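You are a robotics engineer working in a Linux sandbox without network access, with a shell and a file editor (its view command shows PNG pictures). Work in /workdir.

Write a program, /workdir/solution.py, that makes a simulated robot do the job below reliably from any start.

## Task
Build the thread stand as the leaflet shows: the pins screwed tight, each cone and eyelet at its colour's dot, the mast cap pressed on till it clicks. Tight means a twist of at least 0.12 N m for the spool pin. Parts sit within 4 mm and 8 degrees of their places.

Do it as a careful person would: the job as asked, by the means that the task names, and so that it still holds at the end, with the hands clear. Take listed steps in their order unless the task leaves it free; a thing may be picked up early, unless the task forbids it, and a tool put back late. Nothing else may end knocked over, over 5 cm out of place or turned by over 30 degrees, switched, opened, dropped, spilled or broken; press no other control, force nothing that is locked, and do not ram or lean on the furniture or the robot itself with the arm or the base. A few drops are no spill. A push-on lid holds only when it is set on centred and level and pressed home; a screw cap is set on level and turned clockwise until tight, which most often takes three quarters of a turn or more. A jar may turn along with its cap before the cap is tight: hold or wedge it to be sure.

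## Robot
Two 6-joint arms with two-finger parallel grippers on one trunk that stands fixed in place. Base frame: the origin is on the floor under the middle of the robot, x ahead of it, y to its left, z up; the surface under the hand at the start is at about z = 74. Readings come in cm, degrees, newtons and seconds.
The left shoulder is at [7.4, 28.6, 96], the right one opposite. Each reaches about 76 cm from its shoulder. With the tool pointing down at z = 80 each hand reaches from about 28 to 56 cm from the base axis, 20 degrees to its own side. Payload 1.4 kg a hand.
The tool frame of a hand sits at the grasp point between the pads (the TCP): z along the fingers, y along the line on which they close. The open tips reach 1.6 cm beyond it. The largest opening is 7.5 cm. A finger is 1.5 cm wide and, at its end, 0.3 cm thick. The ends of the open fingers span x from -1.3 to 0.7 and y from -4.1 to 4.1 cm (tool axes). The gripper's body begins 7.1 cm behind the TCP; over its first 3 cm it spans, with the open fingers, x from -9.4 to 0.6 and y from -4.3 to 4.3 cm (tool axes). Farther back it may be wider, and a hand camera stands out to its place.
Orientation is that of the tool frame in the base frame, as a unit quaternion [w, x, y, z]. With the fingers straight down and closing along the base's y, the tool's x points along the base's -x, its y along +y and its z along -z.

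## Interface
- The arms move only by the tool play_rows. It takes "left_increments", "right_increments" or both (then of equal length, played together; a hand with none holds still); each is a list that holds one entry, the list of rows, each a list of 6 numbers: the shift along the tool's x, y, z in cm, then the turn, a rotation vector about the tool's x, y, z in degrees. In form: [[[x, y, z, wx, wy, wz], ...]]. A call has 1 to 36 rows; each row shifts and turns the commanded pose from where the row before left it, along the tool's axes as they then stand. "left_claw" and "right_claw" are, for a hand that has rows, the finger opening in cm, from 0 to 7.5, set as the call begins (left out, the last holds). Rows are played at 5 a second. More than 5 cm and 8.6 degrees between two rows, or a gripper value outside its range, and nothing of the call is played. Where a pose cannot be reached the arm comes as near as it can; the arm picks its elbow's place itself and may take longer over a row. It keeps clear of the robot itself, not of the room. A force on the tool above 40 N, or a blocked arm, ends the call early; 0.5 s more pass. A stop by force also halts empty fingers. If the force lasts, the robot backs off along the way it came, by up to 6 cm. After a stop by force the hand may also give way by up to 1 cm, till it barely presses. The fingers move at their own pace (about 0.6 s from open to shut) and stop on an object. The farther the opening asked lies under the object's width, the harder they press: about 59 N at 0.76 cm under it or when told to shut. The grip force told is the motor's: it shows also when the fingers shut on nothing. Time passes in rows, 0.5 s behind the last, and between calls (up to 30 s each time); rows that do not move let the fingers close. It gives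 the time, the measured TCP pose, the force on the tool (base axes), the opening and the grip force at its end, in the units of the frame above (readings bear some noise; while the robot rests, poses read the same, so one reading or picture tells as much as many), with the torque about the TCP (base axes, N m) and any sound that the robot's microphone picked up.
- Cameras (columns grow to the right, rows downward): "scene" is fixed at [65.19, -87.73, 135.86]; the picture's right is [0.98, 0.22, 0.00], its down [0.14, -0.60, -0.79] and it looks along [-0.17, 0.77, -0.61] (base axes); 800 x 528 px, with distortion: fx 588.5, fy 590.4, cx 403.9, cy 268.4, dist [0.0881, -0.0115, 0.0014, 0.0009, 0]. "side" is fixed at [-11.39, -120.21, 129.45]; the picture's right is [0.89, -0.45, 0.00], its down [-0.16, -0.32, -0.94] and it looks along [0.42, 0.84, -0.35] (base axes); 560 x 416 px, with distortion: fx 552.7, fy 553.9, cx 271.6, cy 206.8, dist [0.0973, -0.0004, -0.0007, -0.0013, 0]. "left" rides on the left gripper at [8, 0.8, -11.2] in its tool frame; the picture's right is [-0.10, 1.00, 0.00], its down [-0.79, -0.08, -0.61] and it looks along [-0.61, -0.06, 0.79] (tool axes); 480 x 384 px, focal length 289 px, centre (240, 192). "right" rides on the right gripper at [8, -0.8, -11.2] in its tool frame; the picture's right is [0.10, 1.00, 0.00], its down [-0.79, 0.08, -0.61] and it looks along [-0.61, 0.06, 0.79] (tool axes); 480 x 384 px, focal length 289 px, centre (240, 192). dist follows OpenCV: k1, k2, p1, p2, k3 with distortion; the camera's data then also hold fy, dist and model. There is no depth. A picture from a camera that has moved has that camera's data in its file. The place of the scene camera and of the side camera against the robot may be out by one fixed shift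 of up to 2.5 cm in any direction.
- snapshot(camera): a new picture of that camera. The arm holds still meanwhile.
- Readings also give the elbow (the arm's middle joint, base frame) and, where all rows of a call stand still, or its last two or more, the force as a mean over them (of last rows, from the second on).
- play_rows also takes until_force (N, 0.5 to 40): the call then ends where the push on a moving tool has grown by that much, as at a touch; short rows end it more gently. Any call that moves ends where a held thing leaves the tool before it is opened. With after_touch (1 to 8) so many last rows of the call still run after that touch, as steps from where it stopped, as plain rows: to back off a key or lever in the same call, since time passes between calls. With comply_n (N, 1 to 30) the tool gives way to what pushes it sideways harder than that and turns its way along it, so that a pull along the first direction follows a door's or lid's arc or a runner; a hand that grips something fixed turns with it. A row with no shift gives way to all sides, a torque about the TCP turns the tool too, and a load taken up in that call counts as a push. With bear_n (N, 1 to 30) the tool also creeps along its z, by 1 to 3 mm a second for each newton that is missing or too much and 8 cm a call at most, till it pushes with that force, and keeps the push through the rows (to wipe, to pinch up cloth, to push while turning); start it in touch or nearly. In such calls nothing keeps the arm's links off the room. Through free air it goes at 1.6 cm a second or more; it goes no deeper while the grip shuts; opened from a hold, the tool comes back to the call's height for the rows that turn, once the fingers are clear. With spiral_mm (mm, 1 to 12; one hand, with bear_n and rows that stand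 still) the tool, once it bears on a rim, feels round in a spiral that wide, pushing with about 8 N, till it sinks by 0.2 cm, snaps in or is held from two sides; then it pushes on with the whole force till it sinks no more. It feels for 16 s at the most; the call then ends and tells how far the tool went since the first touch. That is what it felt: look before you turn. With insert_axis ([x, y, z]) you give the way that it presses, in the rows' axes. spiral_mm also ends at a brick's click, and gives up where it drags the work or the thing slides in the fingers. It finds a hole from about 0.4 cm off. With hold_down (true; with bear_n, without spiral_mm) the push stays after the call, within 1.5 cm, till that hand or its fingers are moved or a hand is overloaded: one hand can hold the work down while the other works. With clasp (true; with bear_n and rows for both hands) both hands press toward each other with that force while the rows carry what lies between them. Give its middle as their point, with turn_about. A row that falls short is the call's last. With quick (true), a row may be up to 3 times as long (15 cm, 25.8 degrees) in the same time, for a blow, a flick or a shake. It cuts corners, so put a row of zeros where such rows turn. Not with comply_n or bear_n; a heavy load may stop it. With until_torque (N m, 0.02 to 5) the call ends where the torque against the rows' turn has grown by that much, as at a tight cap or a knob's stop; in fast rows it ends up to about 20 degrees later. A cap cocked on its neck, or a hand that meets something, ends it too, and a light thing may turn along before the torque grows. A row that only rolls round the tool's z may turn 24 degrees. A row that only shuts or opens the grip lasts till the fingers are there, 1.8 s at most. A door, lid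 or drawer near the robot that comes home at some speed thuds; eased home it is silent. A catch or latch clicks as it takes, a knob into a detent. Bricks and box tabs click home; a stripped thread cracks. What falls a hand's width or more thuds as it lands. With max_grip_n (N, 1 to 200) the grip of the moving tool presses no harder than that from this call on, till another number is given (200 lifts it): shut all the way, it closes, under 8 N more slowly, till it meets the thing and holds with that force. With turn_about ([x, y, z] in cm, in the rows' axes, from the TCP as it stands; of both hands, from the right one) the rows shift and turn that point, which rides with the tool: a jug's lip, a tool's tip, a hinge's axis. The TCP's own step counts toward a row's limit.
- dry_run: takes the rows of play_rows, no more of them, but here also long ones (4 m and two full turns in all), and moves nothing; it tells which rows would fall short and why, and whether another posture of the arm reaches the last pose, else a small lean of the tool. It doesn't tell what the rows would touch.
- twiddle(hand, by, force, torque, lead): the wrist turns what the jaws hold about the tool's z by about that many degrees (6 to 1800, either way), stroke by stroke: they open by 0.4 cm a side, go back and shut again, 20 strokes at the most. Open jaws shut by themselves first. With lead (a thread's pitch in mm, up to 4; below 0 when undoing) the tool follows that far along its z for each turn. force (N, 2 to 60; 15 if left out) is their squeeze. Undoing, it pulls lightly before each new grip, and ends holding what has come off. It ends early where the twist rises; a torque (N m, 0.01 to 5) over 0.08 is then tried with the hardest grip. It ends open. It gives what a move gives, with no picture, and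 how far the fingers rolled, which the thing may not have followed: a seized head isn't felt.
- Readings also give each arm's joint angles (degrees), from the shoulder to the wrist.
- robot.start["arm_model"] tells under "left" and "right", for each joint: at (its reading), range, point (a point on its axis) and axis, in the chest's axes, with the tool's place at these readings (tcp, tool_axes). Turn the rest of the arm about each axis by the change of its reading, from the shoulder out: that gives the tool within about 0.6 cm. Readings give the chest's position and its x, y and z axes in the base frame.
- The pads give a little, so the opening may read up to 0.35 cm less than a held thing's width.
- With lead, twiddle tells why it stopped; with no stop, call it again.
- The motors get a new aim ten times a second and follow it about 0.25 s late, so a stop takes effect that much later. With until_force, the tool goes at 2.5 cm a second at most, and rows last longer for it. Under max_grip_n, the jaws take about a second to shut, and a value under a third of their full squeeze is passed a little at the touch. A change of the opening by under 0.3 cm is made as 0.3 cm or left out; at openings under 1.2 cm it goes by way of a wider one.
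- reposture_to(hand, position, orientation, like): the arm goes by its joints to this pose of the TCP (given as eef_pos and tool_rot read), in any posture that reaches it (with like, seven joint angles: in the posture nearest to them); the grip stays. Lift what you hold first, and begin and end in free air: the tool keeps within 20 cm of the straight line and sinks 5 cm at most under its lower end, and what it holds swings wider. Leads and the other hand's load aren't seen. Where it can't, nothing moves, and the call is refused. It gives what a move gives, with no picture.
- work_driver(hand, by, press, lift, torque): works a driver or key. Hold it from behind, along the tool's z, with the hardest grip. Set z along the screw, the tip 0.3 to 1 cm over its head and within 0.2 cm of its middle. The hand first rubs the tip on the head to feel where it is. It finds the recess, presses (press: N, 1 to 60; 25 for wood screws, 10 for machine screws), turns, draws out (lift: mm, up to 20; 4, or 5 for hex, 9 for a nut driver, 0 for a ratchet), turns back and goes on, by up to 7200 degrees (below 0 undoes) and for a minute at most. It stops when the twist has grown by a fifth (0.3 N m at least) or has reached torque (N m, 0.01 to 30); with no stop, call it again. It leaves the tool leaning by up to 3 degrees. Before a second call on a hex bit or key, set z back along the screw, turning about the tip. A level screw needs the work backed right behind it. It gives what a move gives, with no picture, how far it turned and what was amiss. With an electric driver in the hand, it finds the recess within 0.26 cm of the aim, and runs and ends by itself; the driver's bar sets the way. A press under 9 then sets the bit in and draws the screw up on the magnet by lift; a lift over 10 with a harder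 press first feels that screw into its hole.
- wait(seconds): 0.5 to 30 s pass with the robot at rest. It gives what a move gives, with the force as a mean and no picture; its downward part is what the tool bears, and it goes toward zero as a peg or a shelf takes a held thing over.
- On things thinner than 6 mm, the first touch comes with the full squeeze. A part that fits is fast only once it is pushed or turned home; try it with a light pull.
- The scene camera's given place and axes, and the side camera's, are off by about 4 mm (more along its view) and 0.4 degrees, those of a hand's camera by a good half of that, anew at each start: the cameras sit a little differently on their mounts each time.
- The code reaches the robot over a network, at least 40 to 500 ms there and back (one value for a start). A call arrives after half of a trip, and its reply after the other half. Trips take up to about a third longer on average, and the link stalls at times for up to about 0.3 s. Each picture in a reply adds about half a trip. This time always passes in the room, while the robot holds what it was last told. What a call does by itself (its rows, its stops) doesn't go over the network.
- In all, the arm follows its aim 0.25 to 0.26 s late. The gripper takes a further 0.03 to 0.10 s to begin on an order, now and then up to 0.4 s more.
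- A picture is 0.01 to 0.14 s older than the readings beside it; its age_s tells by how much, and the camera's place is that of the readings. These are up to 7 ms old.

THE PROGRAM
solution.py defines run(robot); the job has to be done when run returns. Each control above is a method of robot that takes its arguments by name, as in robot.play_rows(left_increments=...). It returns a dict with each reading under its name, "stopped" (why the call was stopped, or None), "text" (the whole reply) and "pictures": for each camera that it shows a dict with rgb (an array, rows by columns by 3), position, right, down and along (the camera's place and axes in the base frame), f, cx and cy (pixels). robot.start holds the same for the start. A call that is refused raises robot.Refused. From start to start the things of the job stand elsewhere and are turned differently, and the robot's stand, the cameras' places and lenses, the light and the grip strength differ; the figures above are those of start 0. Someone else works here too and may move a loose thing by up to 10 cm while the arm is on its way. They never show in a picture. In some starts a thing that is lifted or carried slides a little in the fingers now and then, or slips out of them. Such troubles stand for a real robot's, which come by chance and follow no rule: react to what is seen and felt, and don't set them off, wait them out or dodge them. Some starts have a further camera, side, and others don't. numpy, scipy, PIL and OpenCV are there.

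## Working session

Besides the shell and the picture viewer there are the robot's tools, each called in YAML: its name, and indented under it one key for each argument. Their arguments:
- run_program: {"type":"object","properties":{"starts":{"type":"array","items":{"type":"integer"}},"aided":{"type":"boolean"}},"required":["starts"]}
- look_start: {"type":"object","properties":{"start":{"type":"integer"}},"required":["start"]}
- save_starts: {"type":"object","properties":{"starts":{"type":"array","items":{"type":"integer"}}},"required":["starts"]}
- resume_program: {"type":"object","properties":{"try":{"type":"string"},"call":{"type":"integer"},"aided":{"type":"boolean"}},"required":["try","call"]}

Start 0 reads:
time: 0.0
left_eef_pos: [27.09, 3.89, 96.1]
left_tool_rot: [0.002, 0.002, 1.0, 0.0]
left_wrist_force: [0.1, -0.5, 0.8]
left_wrist_torque: [0.02, 0.01, -0.01]
left_width: 7.5
left_grasp_force: 0.0
left_joint angles: [45.7, 20.4, 0.0, 84.7, 74.7, 90.1, 45.6]
left_elbow: [13.79, 22.01, 120.71]
right_eef_pos: [27.49, -57.6, 96.12]
right_tool_rot: [-0.001, 0.001, 1.0, -0.004]
right_wrist_force: [-1.1, 0.3, -0.1]
right_wrist_torque: [0.0, -0.02, 0.03]
right_width: 7.5
right_grasp_force: 0.0
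right_joint angles: [-46.6, 23.4, 0.0, 80.5, 75.8, 90.4, -46.5]
right_elbow: [14.61, -39.09, 120.19]
chest position: [0.0, -0.01, 96.01]
chest axes: [[1.0, -0.0004, 0.0], [0.0004, 1.0, 0.0], [0.0, 0.0, 1.0]]
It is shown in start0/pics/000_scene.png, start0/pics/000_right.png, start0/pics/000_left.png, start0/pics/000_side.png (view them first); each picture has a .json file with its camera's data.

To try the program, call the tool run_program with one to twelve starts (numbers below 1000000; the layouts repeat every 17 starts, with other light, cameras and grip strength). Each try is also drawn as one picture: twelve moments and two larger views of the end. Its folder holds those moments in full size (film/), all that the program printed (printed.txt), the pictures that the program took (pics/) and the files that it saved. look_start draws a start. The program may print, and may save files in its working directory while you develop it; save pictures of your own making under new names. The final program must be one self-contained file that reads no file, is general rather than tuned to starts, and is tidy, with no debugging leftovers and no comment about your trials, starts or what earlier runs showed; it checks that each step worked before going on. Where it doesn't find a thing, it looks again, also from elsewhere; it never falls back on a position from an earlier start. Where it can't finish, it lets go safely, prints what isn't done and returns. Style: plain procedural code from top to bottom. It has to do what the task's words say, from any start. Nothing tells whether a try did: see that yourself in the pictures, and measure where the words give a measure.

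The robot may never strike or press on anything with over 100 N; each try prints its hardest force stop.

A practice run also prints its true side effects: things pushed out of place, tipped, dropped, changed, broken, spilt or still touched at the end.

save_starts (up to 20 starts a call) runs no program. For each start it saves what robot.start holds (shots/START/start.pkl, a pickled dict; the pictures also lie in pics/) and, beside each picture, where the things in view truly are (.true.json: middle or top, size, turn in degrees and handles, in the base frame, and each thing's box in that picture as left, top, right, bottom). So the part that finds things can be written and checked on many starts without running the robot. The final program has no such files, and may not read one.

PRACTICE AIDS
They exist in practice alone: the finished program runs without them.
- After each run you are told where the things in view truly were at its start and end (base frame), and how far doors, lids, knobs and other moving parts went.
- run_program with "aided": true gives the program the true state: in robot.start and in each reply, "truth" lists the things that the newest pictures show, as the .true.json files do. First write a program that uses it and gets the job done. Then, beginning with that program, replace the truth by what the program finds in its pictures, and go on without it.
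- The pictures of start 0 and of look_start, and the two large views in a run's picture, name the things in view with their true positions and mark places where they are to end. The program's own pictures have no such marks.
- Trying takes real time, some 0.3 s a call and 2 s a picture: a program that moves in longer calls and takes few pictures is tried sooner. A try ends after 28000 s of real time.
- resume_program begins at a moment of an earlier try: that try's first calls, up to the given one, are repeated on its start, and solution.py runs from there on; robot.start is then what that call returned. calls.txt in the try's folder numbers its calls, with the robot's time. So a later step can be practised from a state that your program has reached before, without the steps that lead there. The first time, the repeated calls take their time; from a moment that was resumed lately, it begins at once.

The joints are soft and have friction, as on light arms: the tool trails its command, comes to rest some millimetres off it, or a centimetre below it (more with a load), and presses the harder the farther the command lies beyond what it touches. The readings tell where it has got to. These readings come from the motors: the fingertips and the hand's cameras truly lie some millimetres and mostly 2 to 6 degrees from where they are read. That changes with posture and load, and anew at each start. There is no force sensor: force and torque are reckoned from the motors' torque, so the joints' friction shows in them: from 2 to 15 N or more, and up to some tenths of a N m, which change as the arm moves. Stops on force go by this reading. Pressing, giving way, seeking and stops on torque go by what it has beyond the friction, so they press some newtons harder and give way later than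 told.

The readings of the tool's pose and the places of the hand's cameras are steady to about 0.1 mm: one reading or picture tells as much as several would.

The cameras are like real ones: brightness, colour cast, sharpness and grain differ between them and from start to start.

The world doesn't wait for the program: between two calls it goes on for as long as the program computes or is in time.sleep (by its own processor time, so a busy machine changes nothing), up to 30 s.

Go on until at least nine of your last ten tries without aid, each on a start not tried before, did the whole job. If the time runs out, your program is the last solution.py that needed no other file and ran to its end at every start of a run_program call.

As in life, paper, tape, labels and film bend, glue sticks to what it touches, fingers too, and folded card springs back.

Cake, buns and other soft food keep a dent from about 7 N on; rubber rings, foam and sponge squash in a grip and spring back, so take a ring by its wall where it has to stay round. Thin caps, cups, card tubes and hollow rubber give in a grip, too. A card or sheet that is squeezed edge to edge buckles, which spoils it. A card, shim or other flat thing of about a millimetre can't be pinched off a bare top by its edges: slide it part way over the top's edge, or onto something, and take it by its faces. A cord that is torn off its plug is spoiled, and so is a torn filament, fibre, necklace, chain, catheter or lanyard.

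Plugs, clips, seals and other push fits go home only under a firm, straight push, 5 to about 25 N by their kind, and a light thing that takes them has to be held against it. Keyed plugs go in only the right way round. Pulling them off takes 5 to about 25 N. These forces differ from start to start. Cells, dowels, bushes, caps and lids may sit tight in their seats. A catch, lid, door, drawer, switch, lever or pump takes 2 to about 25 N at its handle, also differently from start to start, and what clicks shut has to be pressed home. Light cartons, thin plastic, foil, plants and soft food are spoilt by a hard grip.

```bash
cd /workdir; ls -laR . | head -60; nproc; free -g; python3 -c "import numpy, scipy, cv2, PIL; print(numpy.__version__, scipy.__version__, cv2.__version__, PIL.__version__)"; python3 --version
```

```text
.:
total 16
drwxr-xr-x  4 agent agent 4096 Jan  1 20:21 .
drwxr-xr-x 22 root  root  4096 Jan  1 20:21 ..
drwxr-xr-x  2 agent agent 4096 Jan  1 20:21 pics
drwxr-xr-x  3 agent agent 4096 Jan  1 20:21 start0

./pics:
total 8
drwxr-xr-x 2 agent agent 4096 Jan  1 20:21 .
drwxr-xr-x 4 agent agent 4096 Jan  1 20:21 ..

./start0:
total 12
drwxr-xr-x 3 agent agent 4096 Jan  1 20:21 .
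drwxr-xr-x 4 agent agent 4096 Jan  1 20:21 ..
drwxr-xr-x 2 agent agent 4096 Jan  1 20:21 pics

./start0/pics:
total 1416
drwxr-xr-x 2 agent agent   4096 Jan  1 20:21 .
drwxr-xr-x 3 agent agent   4096 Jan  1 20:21 ..
-rw-r--r-- 1 agent agent    196 Jan  1  1970 000_left.json
-rw-r--r-- 1 agent agent 234385 Jan  1  1970 000_left.png
-rw-r--r-- 1 agent agent    195 Jan  1  1970 000_right.json
-rw-r--r-- 1 agent agent 269142 Jan  1  1970 000_right.png
-rw-r--r-- 1 agent agent    273 Jan  1  1970 000_scene.json
-rw-r--r-- 1 agent agent 586521 Jan  1  1970 000_scene.png
-rw-r--r-- 1 agent agent    277 Jan  1  1970 000_side.json
-rw-r--r-- 1 agent agent 325394 Jan  1  1970 000_side.png
2
               total        used        free      shared  buff/cache   available
Mem:               3           0           3           0           0           3
Swap:              0           0           0
2.3.5 1.16.1 4.12.0 12.3.0
Python 3.13.15
```

View /workdir/start0/pics/000_scene.png

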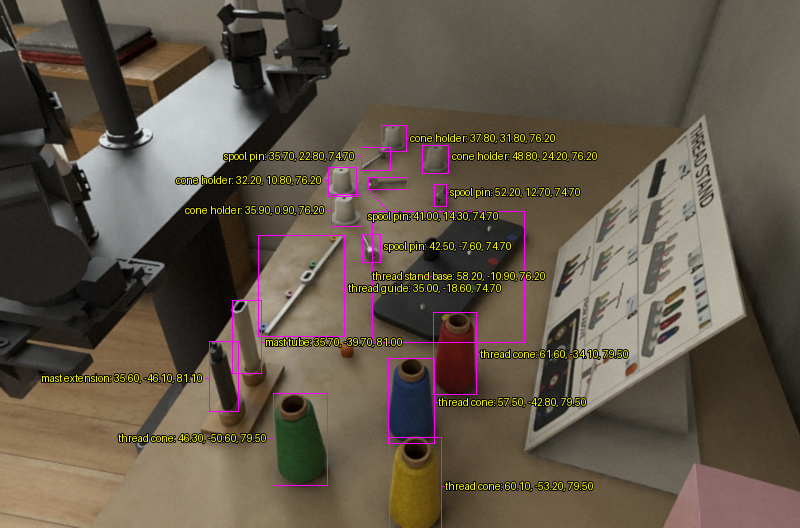

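View /workdir/start0/pics/000_right.png

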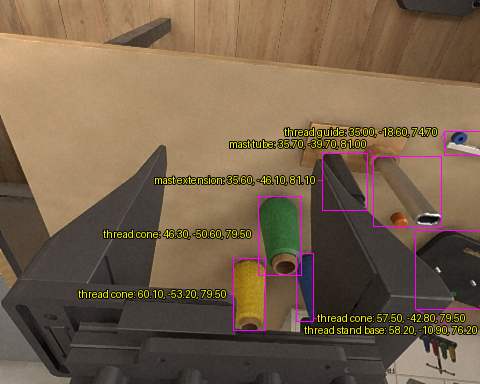

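View /workdir/start0/pics/000_left.png

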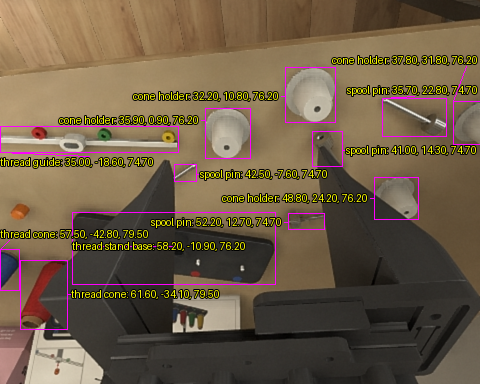

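View /workdir/start0/pics/000_side.png

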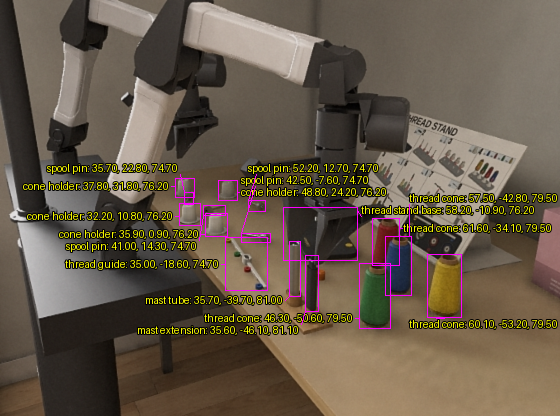

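save_starts:
  starts: [0,1,2,3,4,5,6,7,8,9,10,11,12,13,14,15,16]

```text
shots/0: start.pkl, pics/000_scene.true.json, pics/000_right.true.json, pics/000_left.true.json, pics/000_side.true.json
shots/1: start.pkl, pics/000_scene.true.json, pics/000_right.true.json, pics/000_left.true.json, pics/000_side.true.json
shots/2: start.pkl, pics/000_scene.true.json, pics/000_right.true.json, pics/000_left.true.json, pics/000_side.true.json
shots/3: start.pkl, pics/000_scene.true.json, pics/000_right.true.json, pics/000_left.true.json, pics/000_side.true.json
shots/4: start.pkl, pics/000_scene.true.json, pics/000_right.true.json, pics/000_left.true.json, pics/000_side.true.json
shots/5: start.pkl, pics/000_scene.true.json, pics/000_right.true.json, pics/000_left.true.json, pics/000_side.true.json
shots/6: start.pkl, pics/000_scene.true.json, pics/000_right.true.json, pics/000_left.true.json, pics/000_side.true.json
shots/7: start.pkl, pics/000_scene.true.json, pics/000_right.true.json, pics/000_left.true.json, pics/000_side.true.json
shots/8: start.pkl, pics/000_scene.true.json, pics/000_right.true.json, pics/000_left.true.json, pics/000_side.true.json
shots/9: start.pkl, pics/000_scene.true.json, pics/000_right.true.json, pics/000_left.true.json, pics/000_side.true.json
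shots/10: start.pkl, pics/000_scene.true.json, pics/000_right.true.json, pics/000_left.true.json, pics/000_side.true.json
shots/11: start.pkl, pics/000_scene.true.json, pics/000_right.true.json, pics/000_left.true.json, pics/000_side.true.json
shots/12: start.pkl, pics/000_scene.true.json, pics/000_right.true.json, pics/000_left.true.json, pics/000_side.true.json
shots/13: start.pkl, pics/000_scene.true.json, pics/000_right.true.json, pics/000_left.true.json, pics/000_side.true.json
shots/14: start.pkl, pics/000_scene.true.json, pics/000_right.true.json, pics/000_left.true.json, pics/000_side.true.json
shots/15: start.pkl, pics/000_scene.true.json, pics/000_right.true.json, pics/000_left.true.json, pics/000_side.true.json
shots/16: start.pkl, pics/000_scene.true.json, pics/000_right.true.json, pics/000_left.true.json, pics/000_side.true.json
```

```bash
cd /workdir; cat start0/pics/*.json; ls -R shots | head -40
```

```text
{"position": [19.17, 4.76, 107.23], "right": [0.1011, 0.9949, 0.0008], "down": [0.7848, -0.0802, 0.6146], "along": [0.6115, -0.0615, -0.7888], "f": 289.3, "cx": 240.0, "cy": 192.0, "age_s": 0.031}{"position": [19.54, -58.21, 107.36], "right": [-0.0946, 0.9954, -0.0085], "down": [0.7881, 0.08, 0.6103], "along": [0.6082, 0.0511, -0.792], "f": 289.3, "cx": 240.0, "cy": 192.0, "age_s": 0.042}{"position": [65.19, -87.73, 135.86], "right": [0.9753, 0.221, 0.0], "down": [0.1359, -0.5996, -0.7887], "along": [-0.1743, 0.7692, -0.6148], "f": 588.5, "cx": 403.9, "cy": 268.4, "fy": 590.4, "dist": [0.0881, -0.0115, 0.0014, 0.0009, 0], "model": "radial", "age_s": 0.031}{"position": [-11.39, -120.21, 129.45], "right": [0.8935, -0.4491, 0.0], "down": [-0.1591, -0.3166, -0.9351], "along": [0.42, 0.8355, -0.3543], "f": 552.7, "cx": 271.6, "cy": 206.8, "fy": 553.9, "dist":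 [0.0973, -0.0004, -0.0007, -0.0013, 0], "model": "radial", "age_s": 0.016}shots:
0
1
10
11
12
13
14
15
16
2
3
4
5
6
7
8
9

shots/0:
pics
start.pkl

shots/0/pics:
000_left.json
000_left.png
000_left.true.json
000_right.json
000_right.png
000_right.true.json
000_scene.json
000_scene.png
000_scene.true.json
000_side.json
000_side.png
000_side.true.json

shots/1:
pics
start.pkl
```

```bash
cd /workdir; cat shots/0/pics/000_scene.true.json; echo; python3 -c "
import pickle
d=pickle.load(open('shots/0/start.pkl','rb'))
for k,v in d.items():
    if k=='pictures':
        for c,p in v.items(): print(c,{a:(b.shape if a=='rgb' else b) for a,b in p.items()})
    else: print(k,':',v)
"; ls shots/*/pics/*side.png
```

```text
{"time_s": 0.0, "things": [{"name": "thread stand base", "centre": [58.2, -10.9, 76.2], "size": [33.0, 12.4, 4.4], "yaw": 71.0, "tilt": 0, "foot_top_z": [74.0, 78.4], "box": [372, 211, 524, 342]}, {"name": "cone holder", "centre": [37.8, 31.8, 76.2], "size": [5.4, 5.4, 4.4], "yaw": -94.0, "tilt": 0, "foot_top_z": [74.0, 78.4], "box": [381, 125, 406, 151]}, {"name": "thread cone", "centre": [60.1, -53.2, 79.5], "size": [5.5, 5.5, 11.0], "yaw": 54.0, "tilt": 0, "foot_top_z": [74.0, 85.0], "box": [389, 437, 441, 532]}, {"name": "cone holder", "centre": [32.2, 10.8, 76.2], "size": [5.4, 5.4, 4.4], "yaw": -100.0, "tilt": 0, "foot_top_z": [74.0, 78.4], "box": [328, 167, 356, 196]}, {"name": "thread cone", "centre": [46.3, -50.6, 79.5], "size": [5.5, 5.5, 11.0], "yaw": 136.0, "tilt": 0, "foot_top_z": [74.0, 85.0], "box": [273, 393, 327, 485]}, {"name": "cone holder", "centre": [48.8, 24.2, 76.2], "size": [5.4, 5.4, 4.4], "yaw": 138.0, "tilt": 0, "foot_top_z": [74.0, 78.4], "box": [422, 145, 448, 173]}, {"name": "thread cone", "centre": [61.6, -34.1, 79.5], "size": [5.5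, 5.5, 11.0], "yaw": -16.0, "tilt": 0, "foot_top_z": [74.0, 85.0], "box": [433, 312, 476, 394]}, {"name": "cone holder", "centre": [35.9, 0.9, 76.2], "size": [5.4, 5.4, 4.4], "yaw": -5.0, "tilt": 0, "foot_top_z": [74.0, 78.4], "box": [331, 194, 361, 226]}, {"name": "thread cone", "centre": [57.5, -42.8, 79.5], "size": [5.5, 5.5, 11.0], "yaw": -113.0, "tilt": 0, "foot_top_z": [74.0, 85.0], "box": [388, 358, 434, 443]}, {"name": "mast tube", "centre": [35.7, -39.7, 81.0], "size": [2.4, 1.4, 12.5], "yaw": -91.0, "tilt": 0, "foot_top_z": [74.8, 87.3], "box": [232, 300, 261, 373]}, {"name": "mast extension", "centre": [35.6, -46.1, 81.1], "size": [2.4, 1.4, 12.6], "yaw": -91.0, "tilt": 0, "foot_top_z": [74.8, 87.4], "box": [209, 341, 238, 411]}, {"name": "thread guide", "centre": [35.0, -18.6, 74.7], "size": [26.0, 2.6, 1.4], "yaw": -98.0, "tilt": 0, "foot_top_z": [74.0, 75.4], "box": [258, 235, 344, 336]}, {"name": "spool pin", "centre": [42.5, -7.6, 74.7], "size": [2.1, 2.1, 8.0], "yaw": 118.0, "tilt": 97, "foot_top_z": [73.2, 76.3], "box": [362, 234, 380, 262]}, {"name": "spool pin", "centre": [41.0, 14.3, 74.7], "size": [2.1, 2.1, 8.0], "yaw": 31.0, "tilt": 97, "foot_top_z": [73.2, 76.3], "box": [368, 177, 407, 189]}, {"name": "spool pin", "centre": [52.2, 12.7, 74.7], "size": [2.1, 2.1, 8.0], "yaw": 92.0, "tilt": 97, "foot_top_z": [73.2, 76.3], "box": [434, 184, 446, 206]}, {"name": "spool pin", "centre": [35.7, 22.8, 74.7], "size": [2.1, 2.1, 8.0], "yaw": -118.0, "tilt": 97, "foot_top_z": [73.2, 76.3], "box": [361, 147, 390, 170]}]}
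stopped : None
text : time: 0.0
left_eef_pos: [27.09, 3.89, 96.1]
left_tool_rot: [0.002, 0.002, 1.0, 0.0]
left_wrist_force: [0.1, -0.5, 0.8]
left_wrist_torque: [0.02, 0.01, -0.01]
left_width: 7.5
left_grasp_force: 0.0
left_joint angles: [45.7, 20.4, 0.0, 84.7, 74.7, 90.1, 45.6]
left_elbow: [13.79, 22.01, 120.71]
right_eef_pos: [27.49, -57.6, 96.12]
right_tool_rot: [-0.001, 0.001, 1.0, -0.004]
right_wrist_force: [-1.1, 0.3, -0.1]
right_wrist_torque: [0.0, -0.02, 0.03]
right_width: 7.5
right_grasp_force: 0.0
right_joint angles: [-46.6, 23.4, 0.0, 80.5, 75.8, 90.4, -46.5]
right_elbow: [14.61, -39.09, 120.19]
chest position: [0.0, -0.01, 96.01]
chest axes: [[1.0, -0.0004, 0.0], [0.0004, 1.0, 0.0], [0.0, 0.0, 1.0]]
time : 0.0
left_eef_pos : [27.09, 3.89, 96.1]
left_tool_rot : [0.002, 0.002, 1.0, 0.0]
left_wrist_force : [0.1, -0.5, 0.8]
left_wrist_torque : [0.02, 0.01, -0.01]
left_width : 7.5
left_grasp_force : 0.0
left_joint angles : [45.7, 20.4, 0.0, 84.7, 74.7, 90.1, 45.6]
left_elbow : [13.79, 22.01, 120.71]
right_eef_pos : [27.49, -57.6, 96.12]
right_tool_rot : [-0.001, 0.001, 1.0, -0.004]
right_wrist_force : [-1.1, 0.3, -0.1]
right_wrist_torque : [0.0, -0.02, 0.03]
right_width : 7.5
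right_grasp_force : 0.0
right_joint angles : [-46.6, 23.4, 0.0, 80.5, 75.8, 90.4, -46.5]
right_elbow : [14.61, -39.09, 120.19]
chest position : [0.0, -0.01, 96.01]
chest axes : [[1.0, -0.0004, 0.0], [0.0004, 1.0, 0.0], [0.0, 0.0, 1.0]]
scene {'position': array([ 65.19, -87.73, 135.86]), 'right': array([0.9753, 0.221 , 0.    ]), 'down': array([ 0.1359, -0.5996, -0.7887]), 'along': array([-0.1743,  0.7692, -0.6148]), 'f': 588.5, 'cx': 403.9, 'cy': 268.4, 'fy': 590.4, 'dist': array([ 0.0881, -0.0115,  0.0014,  0.0009,  0.    ]), 'model': 'radial', 'age_s': 0.031, 'rgb': (528, 800, 3)}
right {'position': array([ 19.54, -58.21, 107.36]), 'right': array([-0.0946,  0.9954, -0.0085]), 'down': array([0.7881, 0.08  , 0.6103]), 'along': array([ 0.6082,  0.0511, -0.792 ]), 'f': 289.3, 'cx': 240.0, 'cy': 192.0, 'age_s': 0.042, 'rgb': (384, 480, 3)}
left {'position': array([ 19.17,   4.76, 107.23]), 'right': array([1.011e-01, 9.949e-01, 8.000e-04]), 'down': array([ 0.7848, -0.0802,  0.6146]), 'along': array([ 0.6115, -0.0615, -0.7888]), 'f': 289.3, 'cx': 240.0, 'cy': 192.0, 'age_s': 0.031, 'rgb': (384, 480, 3)}
side {'position': array([ -11.39, -120.21,  129.45]), 'right': array([ 0.8935, -0.4491,  0.    ]), 'down': array([-0.1591, -0.3166, -0.9351]), 'along': array([ 0.42  ,  0.8355, -0.3543]), 'f': 552.7, 'cx': 271.6, 'cy': 206.8, 'fy': 553.9, 'dist': array([ 0.0973, -0.0004, -0.0007, -0.0013,  0.    ]), 'model': 'radial', 'age_s': 0.016, 'rgb': (416, 560, 3)}
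arm_model : {'left': {'at': [45.73, 20.39, 0.0, 84.72, 74.74, 90.14, 45.56], 'range': [[-148.0, 173.0], [-88.0, 118.0], [0.0, 0.0], [2.0, 175.0], [-88.0, 88.0], [2.0, 178.0], [-118.0, 118.0]], 'point': [[6.0, 30.0, -4.09], [7.39, 28.57, 0.0], [7.39, 28.57, 0.0], [13.82, 21.98, 24.75], [31.42, 3.92, 24.15], [34.19, 1.08, 16.76], [31.44, 3.91, 13.22]], 'axis': [[0.0, 0.0, -1.0], [0.7161, 0.698, 0.0], [0.0, 0.0, 0.0], [0.7161, 0.698, 0.0], [0.7161, 0.698, 0.0], [0.698, -0.7161, 0.0025], [-0.0035, 0.0001, 1.0]], 'slides': [False, False, False, False, False, False, False], 'tcp': [27.09, 3.92, 0.1], 'tool_axes': [[-1.0, 0.003, -0.0035], [0.003, 1.0, -0.0001], [0.0035, -0.0001, -1.0]]}, 'right': {'at': [-46.65, 23.44, 0.0, 80.48, 75.76, 90.39, -46.53], 'range': [[-148.0, 173.0], [-88.0, 118.0], [0.0, 0.0], [2.0, 175.0], [-88.0, 88.0], [2.0, 178.0], [-118.0, 118.0]], 'point': [[6.0, -30.0, -4.09], [7.37, -31.45, 0.0], [7.37, -31.45, 0.0], [14.58, -39.09, 24.22], [31.9, -57.43, 24.15], [34.64, -60.33, 16.77], [31.92, -57.49, 13.22]], 'axis': [[0.0, 0.0, 1.0], [0.7272, 0.6865, 0.0], [0.0, 0.0, 0.0], [0.7272, 0.6865, 0.0], [0.7272, 0.6865, 0.0], [-0.6865, 0.7271, -0.0056], [-0.0011, -0.0088, -1.0]], 'slides': [False, False, False, False, False, False, False], 'tcp': [27.51, -57.6, 0.13], 'tool_axes': [[-1.0, 0.002, 0.0011], [0.002, 1.0, -0.0088], [-0.0011, -0.0088, -1.0]]}}
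shots/0/pics/000_side.png
shots/1/pics/000_side.png
shots/10/pics/000_side.png
shots/11/pics/000_side.png
shots/12/pics/000_side.png
shots/13/pics/000_side.png
shots/14/pics/000_side.png
shots/15/pics/000_side.png
shots/16/pics/000_side.png
shots/2/pics/000_side.png
shots/3/pics/000_side.png
shots/4/pics/000_side.png
shots/5/pics/000_side.png
shots/6/pics/000_side.png
shots/7/pics/000_side.png
shots/8/pics/000_side.png
shots/9/pics/000_side.png
```

View /workdir/shots/0/pics/000_scene.png

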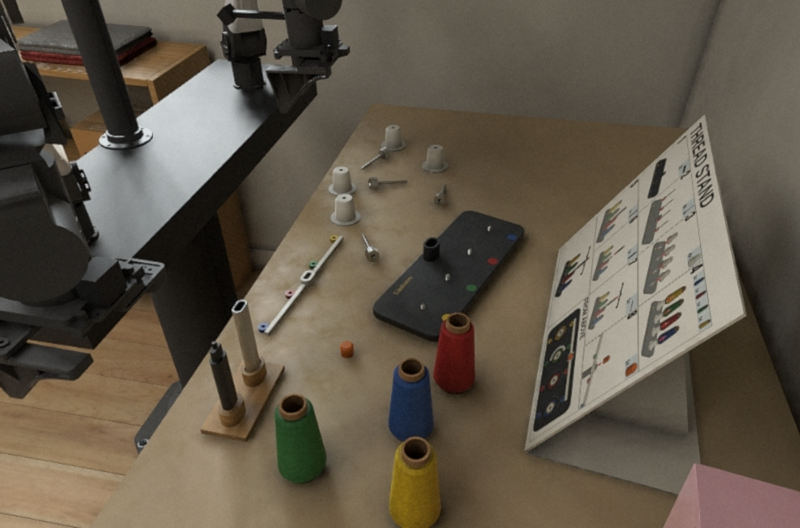

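```bash
cd /workdir; mkdir -p v; cat > mont.py <<'E'
import sys, cv2, numpy as np
def mont(files, out, cols=3, scale=1.0, labels=None):
    ims=[cv2.imread(f) if isinstance(f,str) else f for f in files]
    ims=[cv2.resize(i,None,fx=scale,fy=scale,interpolation=cv2.INTER_AREA if scale<1 else cv2.INTER_CUBIC) for i in ims]
    h=max(i.shape[0] for i in ims); w=max(i.shape[1] for i in ims)
    rows=(len(ims)+cols-1)//cols
    M=np.zeros((rows*h,cols*w,3),np.uint8)
    for k,i in enumerate(ims):
        r,c=divmod(k,cols); M[r*h:r*h+i.shape[0],c*w:c*w+i.shape[1]]=i
        t=labels[k] if labels else (files[k][-28:] if isinstance(files[k],str) else str(k))
        cv2.putText(M,str(t),(c*w+4,r*h+14),cv2.FONT_HERSHEY_SIMPLEX,0.45,(0,255,255),1)
    cv2.imwrite(out,M)
if __name__=='__main__':
    mont(sys.argv[4:],sys.argv[1],int(sys.argv[2]),float(sys.argv[3]))
E
python3 mont.py v/m1.png 3 0.8 shots/{1,2,3,4,5,6,7,8,9}/pics/000_scene.png; python3 mont.py v/m2.png 3 0.8 shots/{10,11,12,13,14,15,16}/pics/000_scene.png
```

```text
(no output)
```

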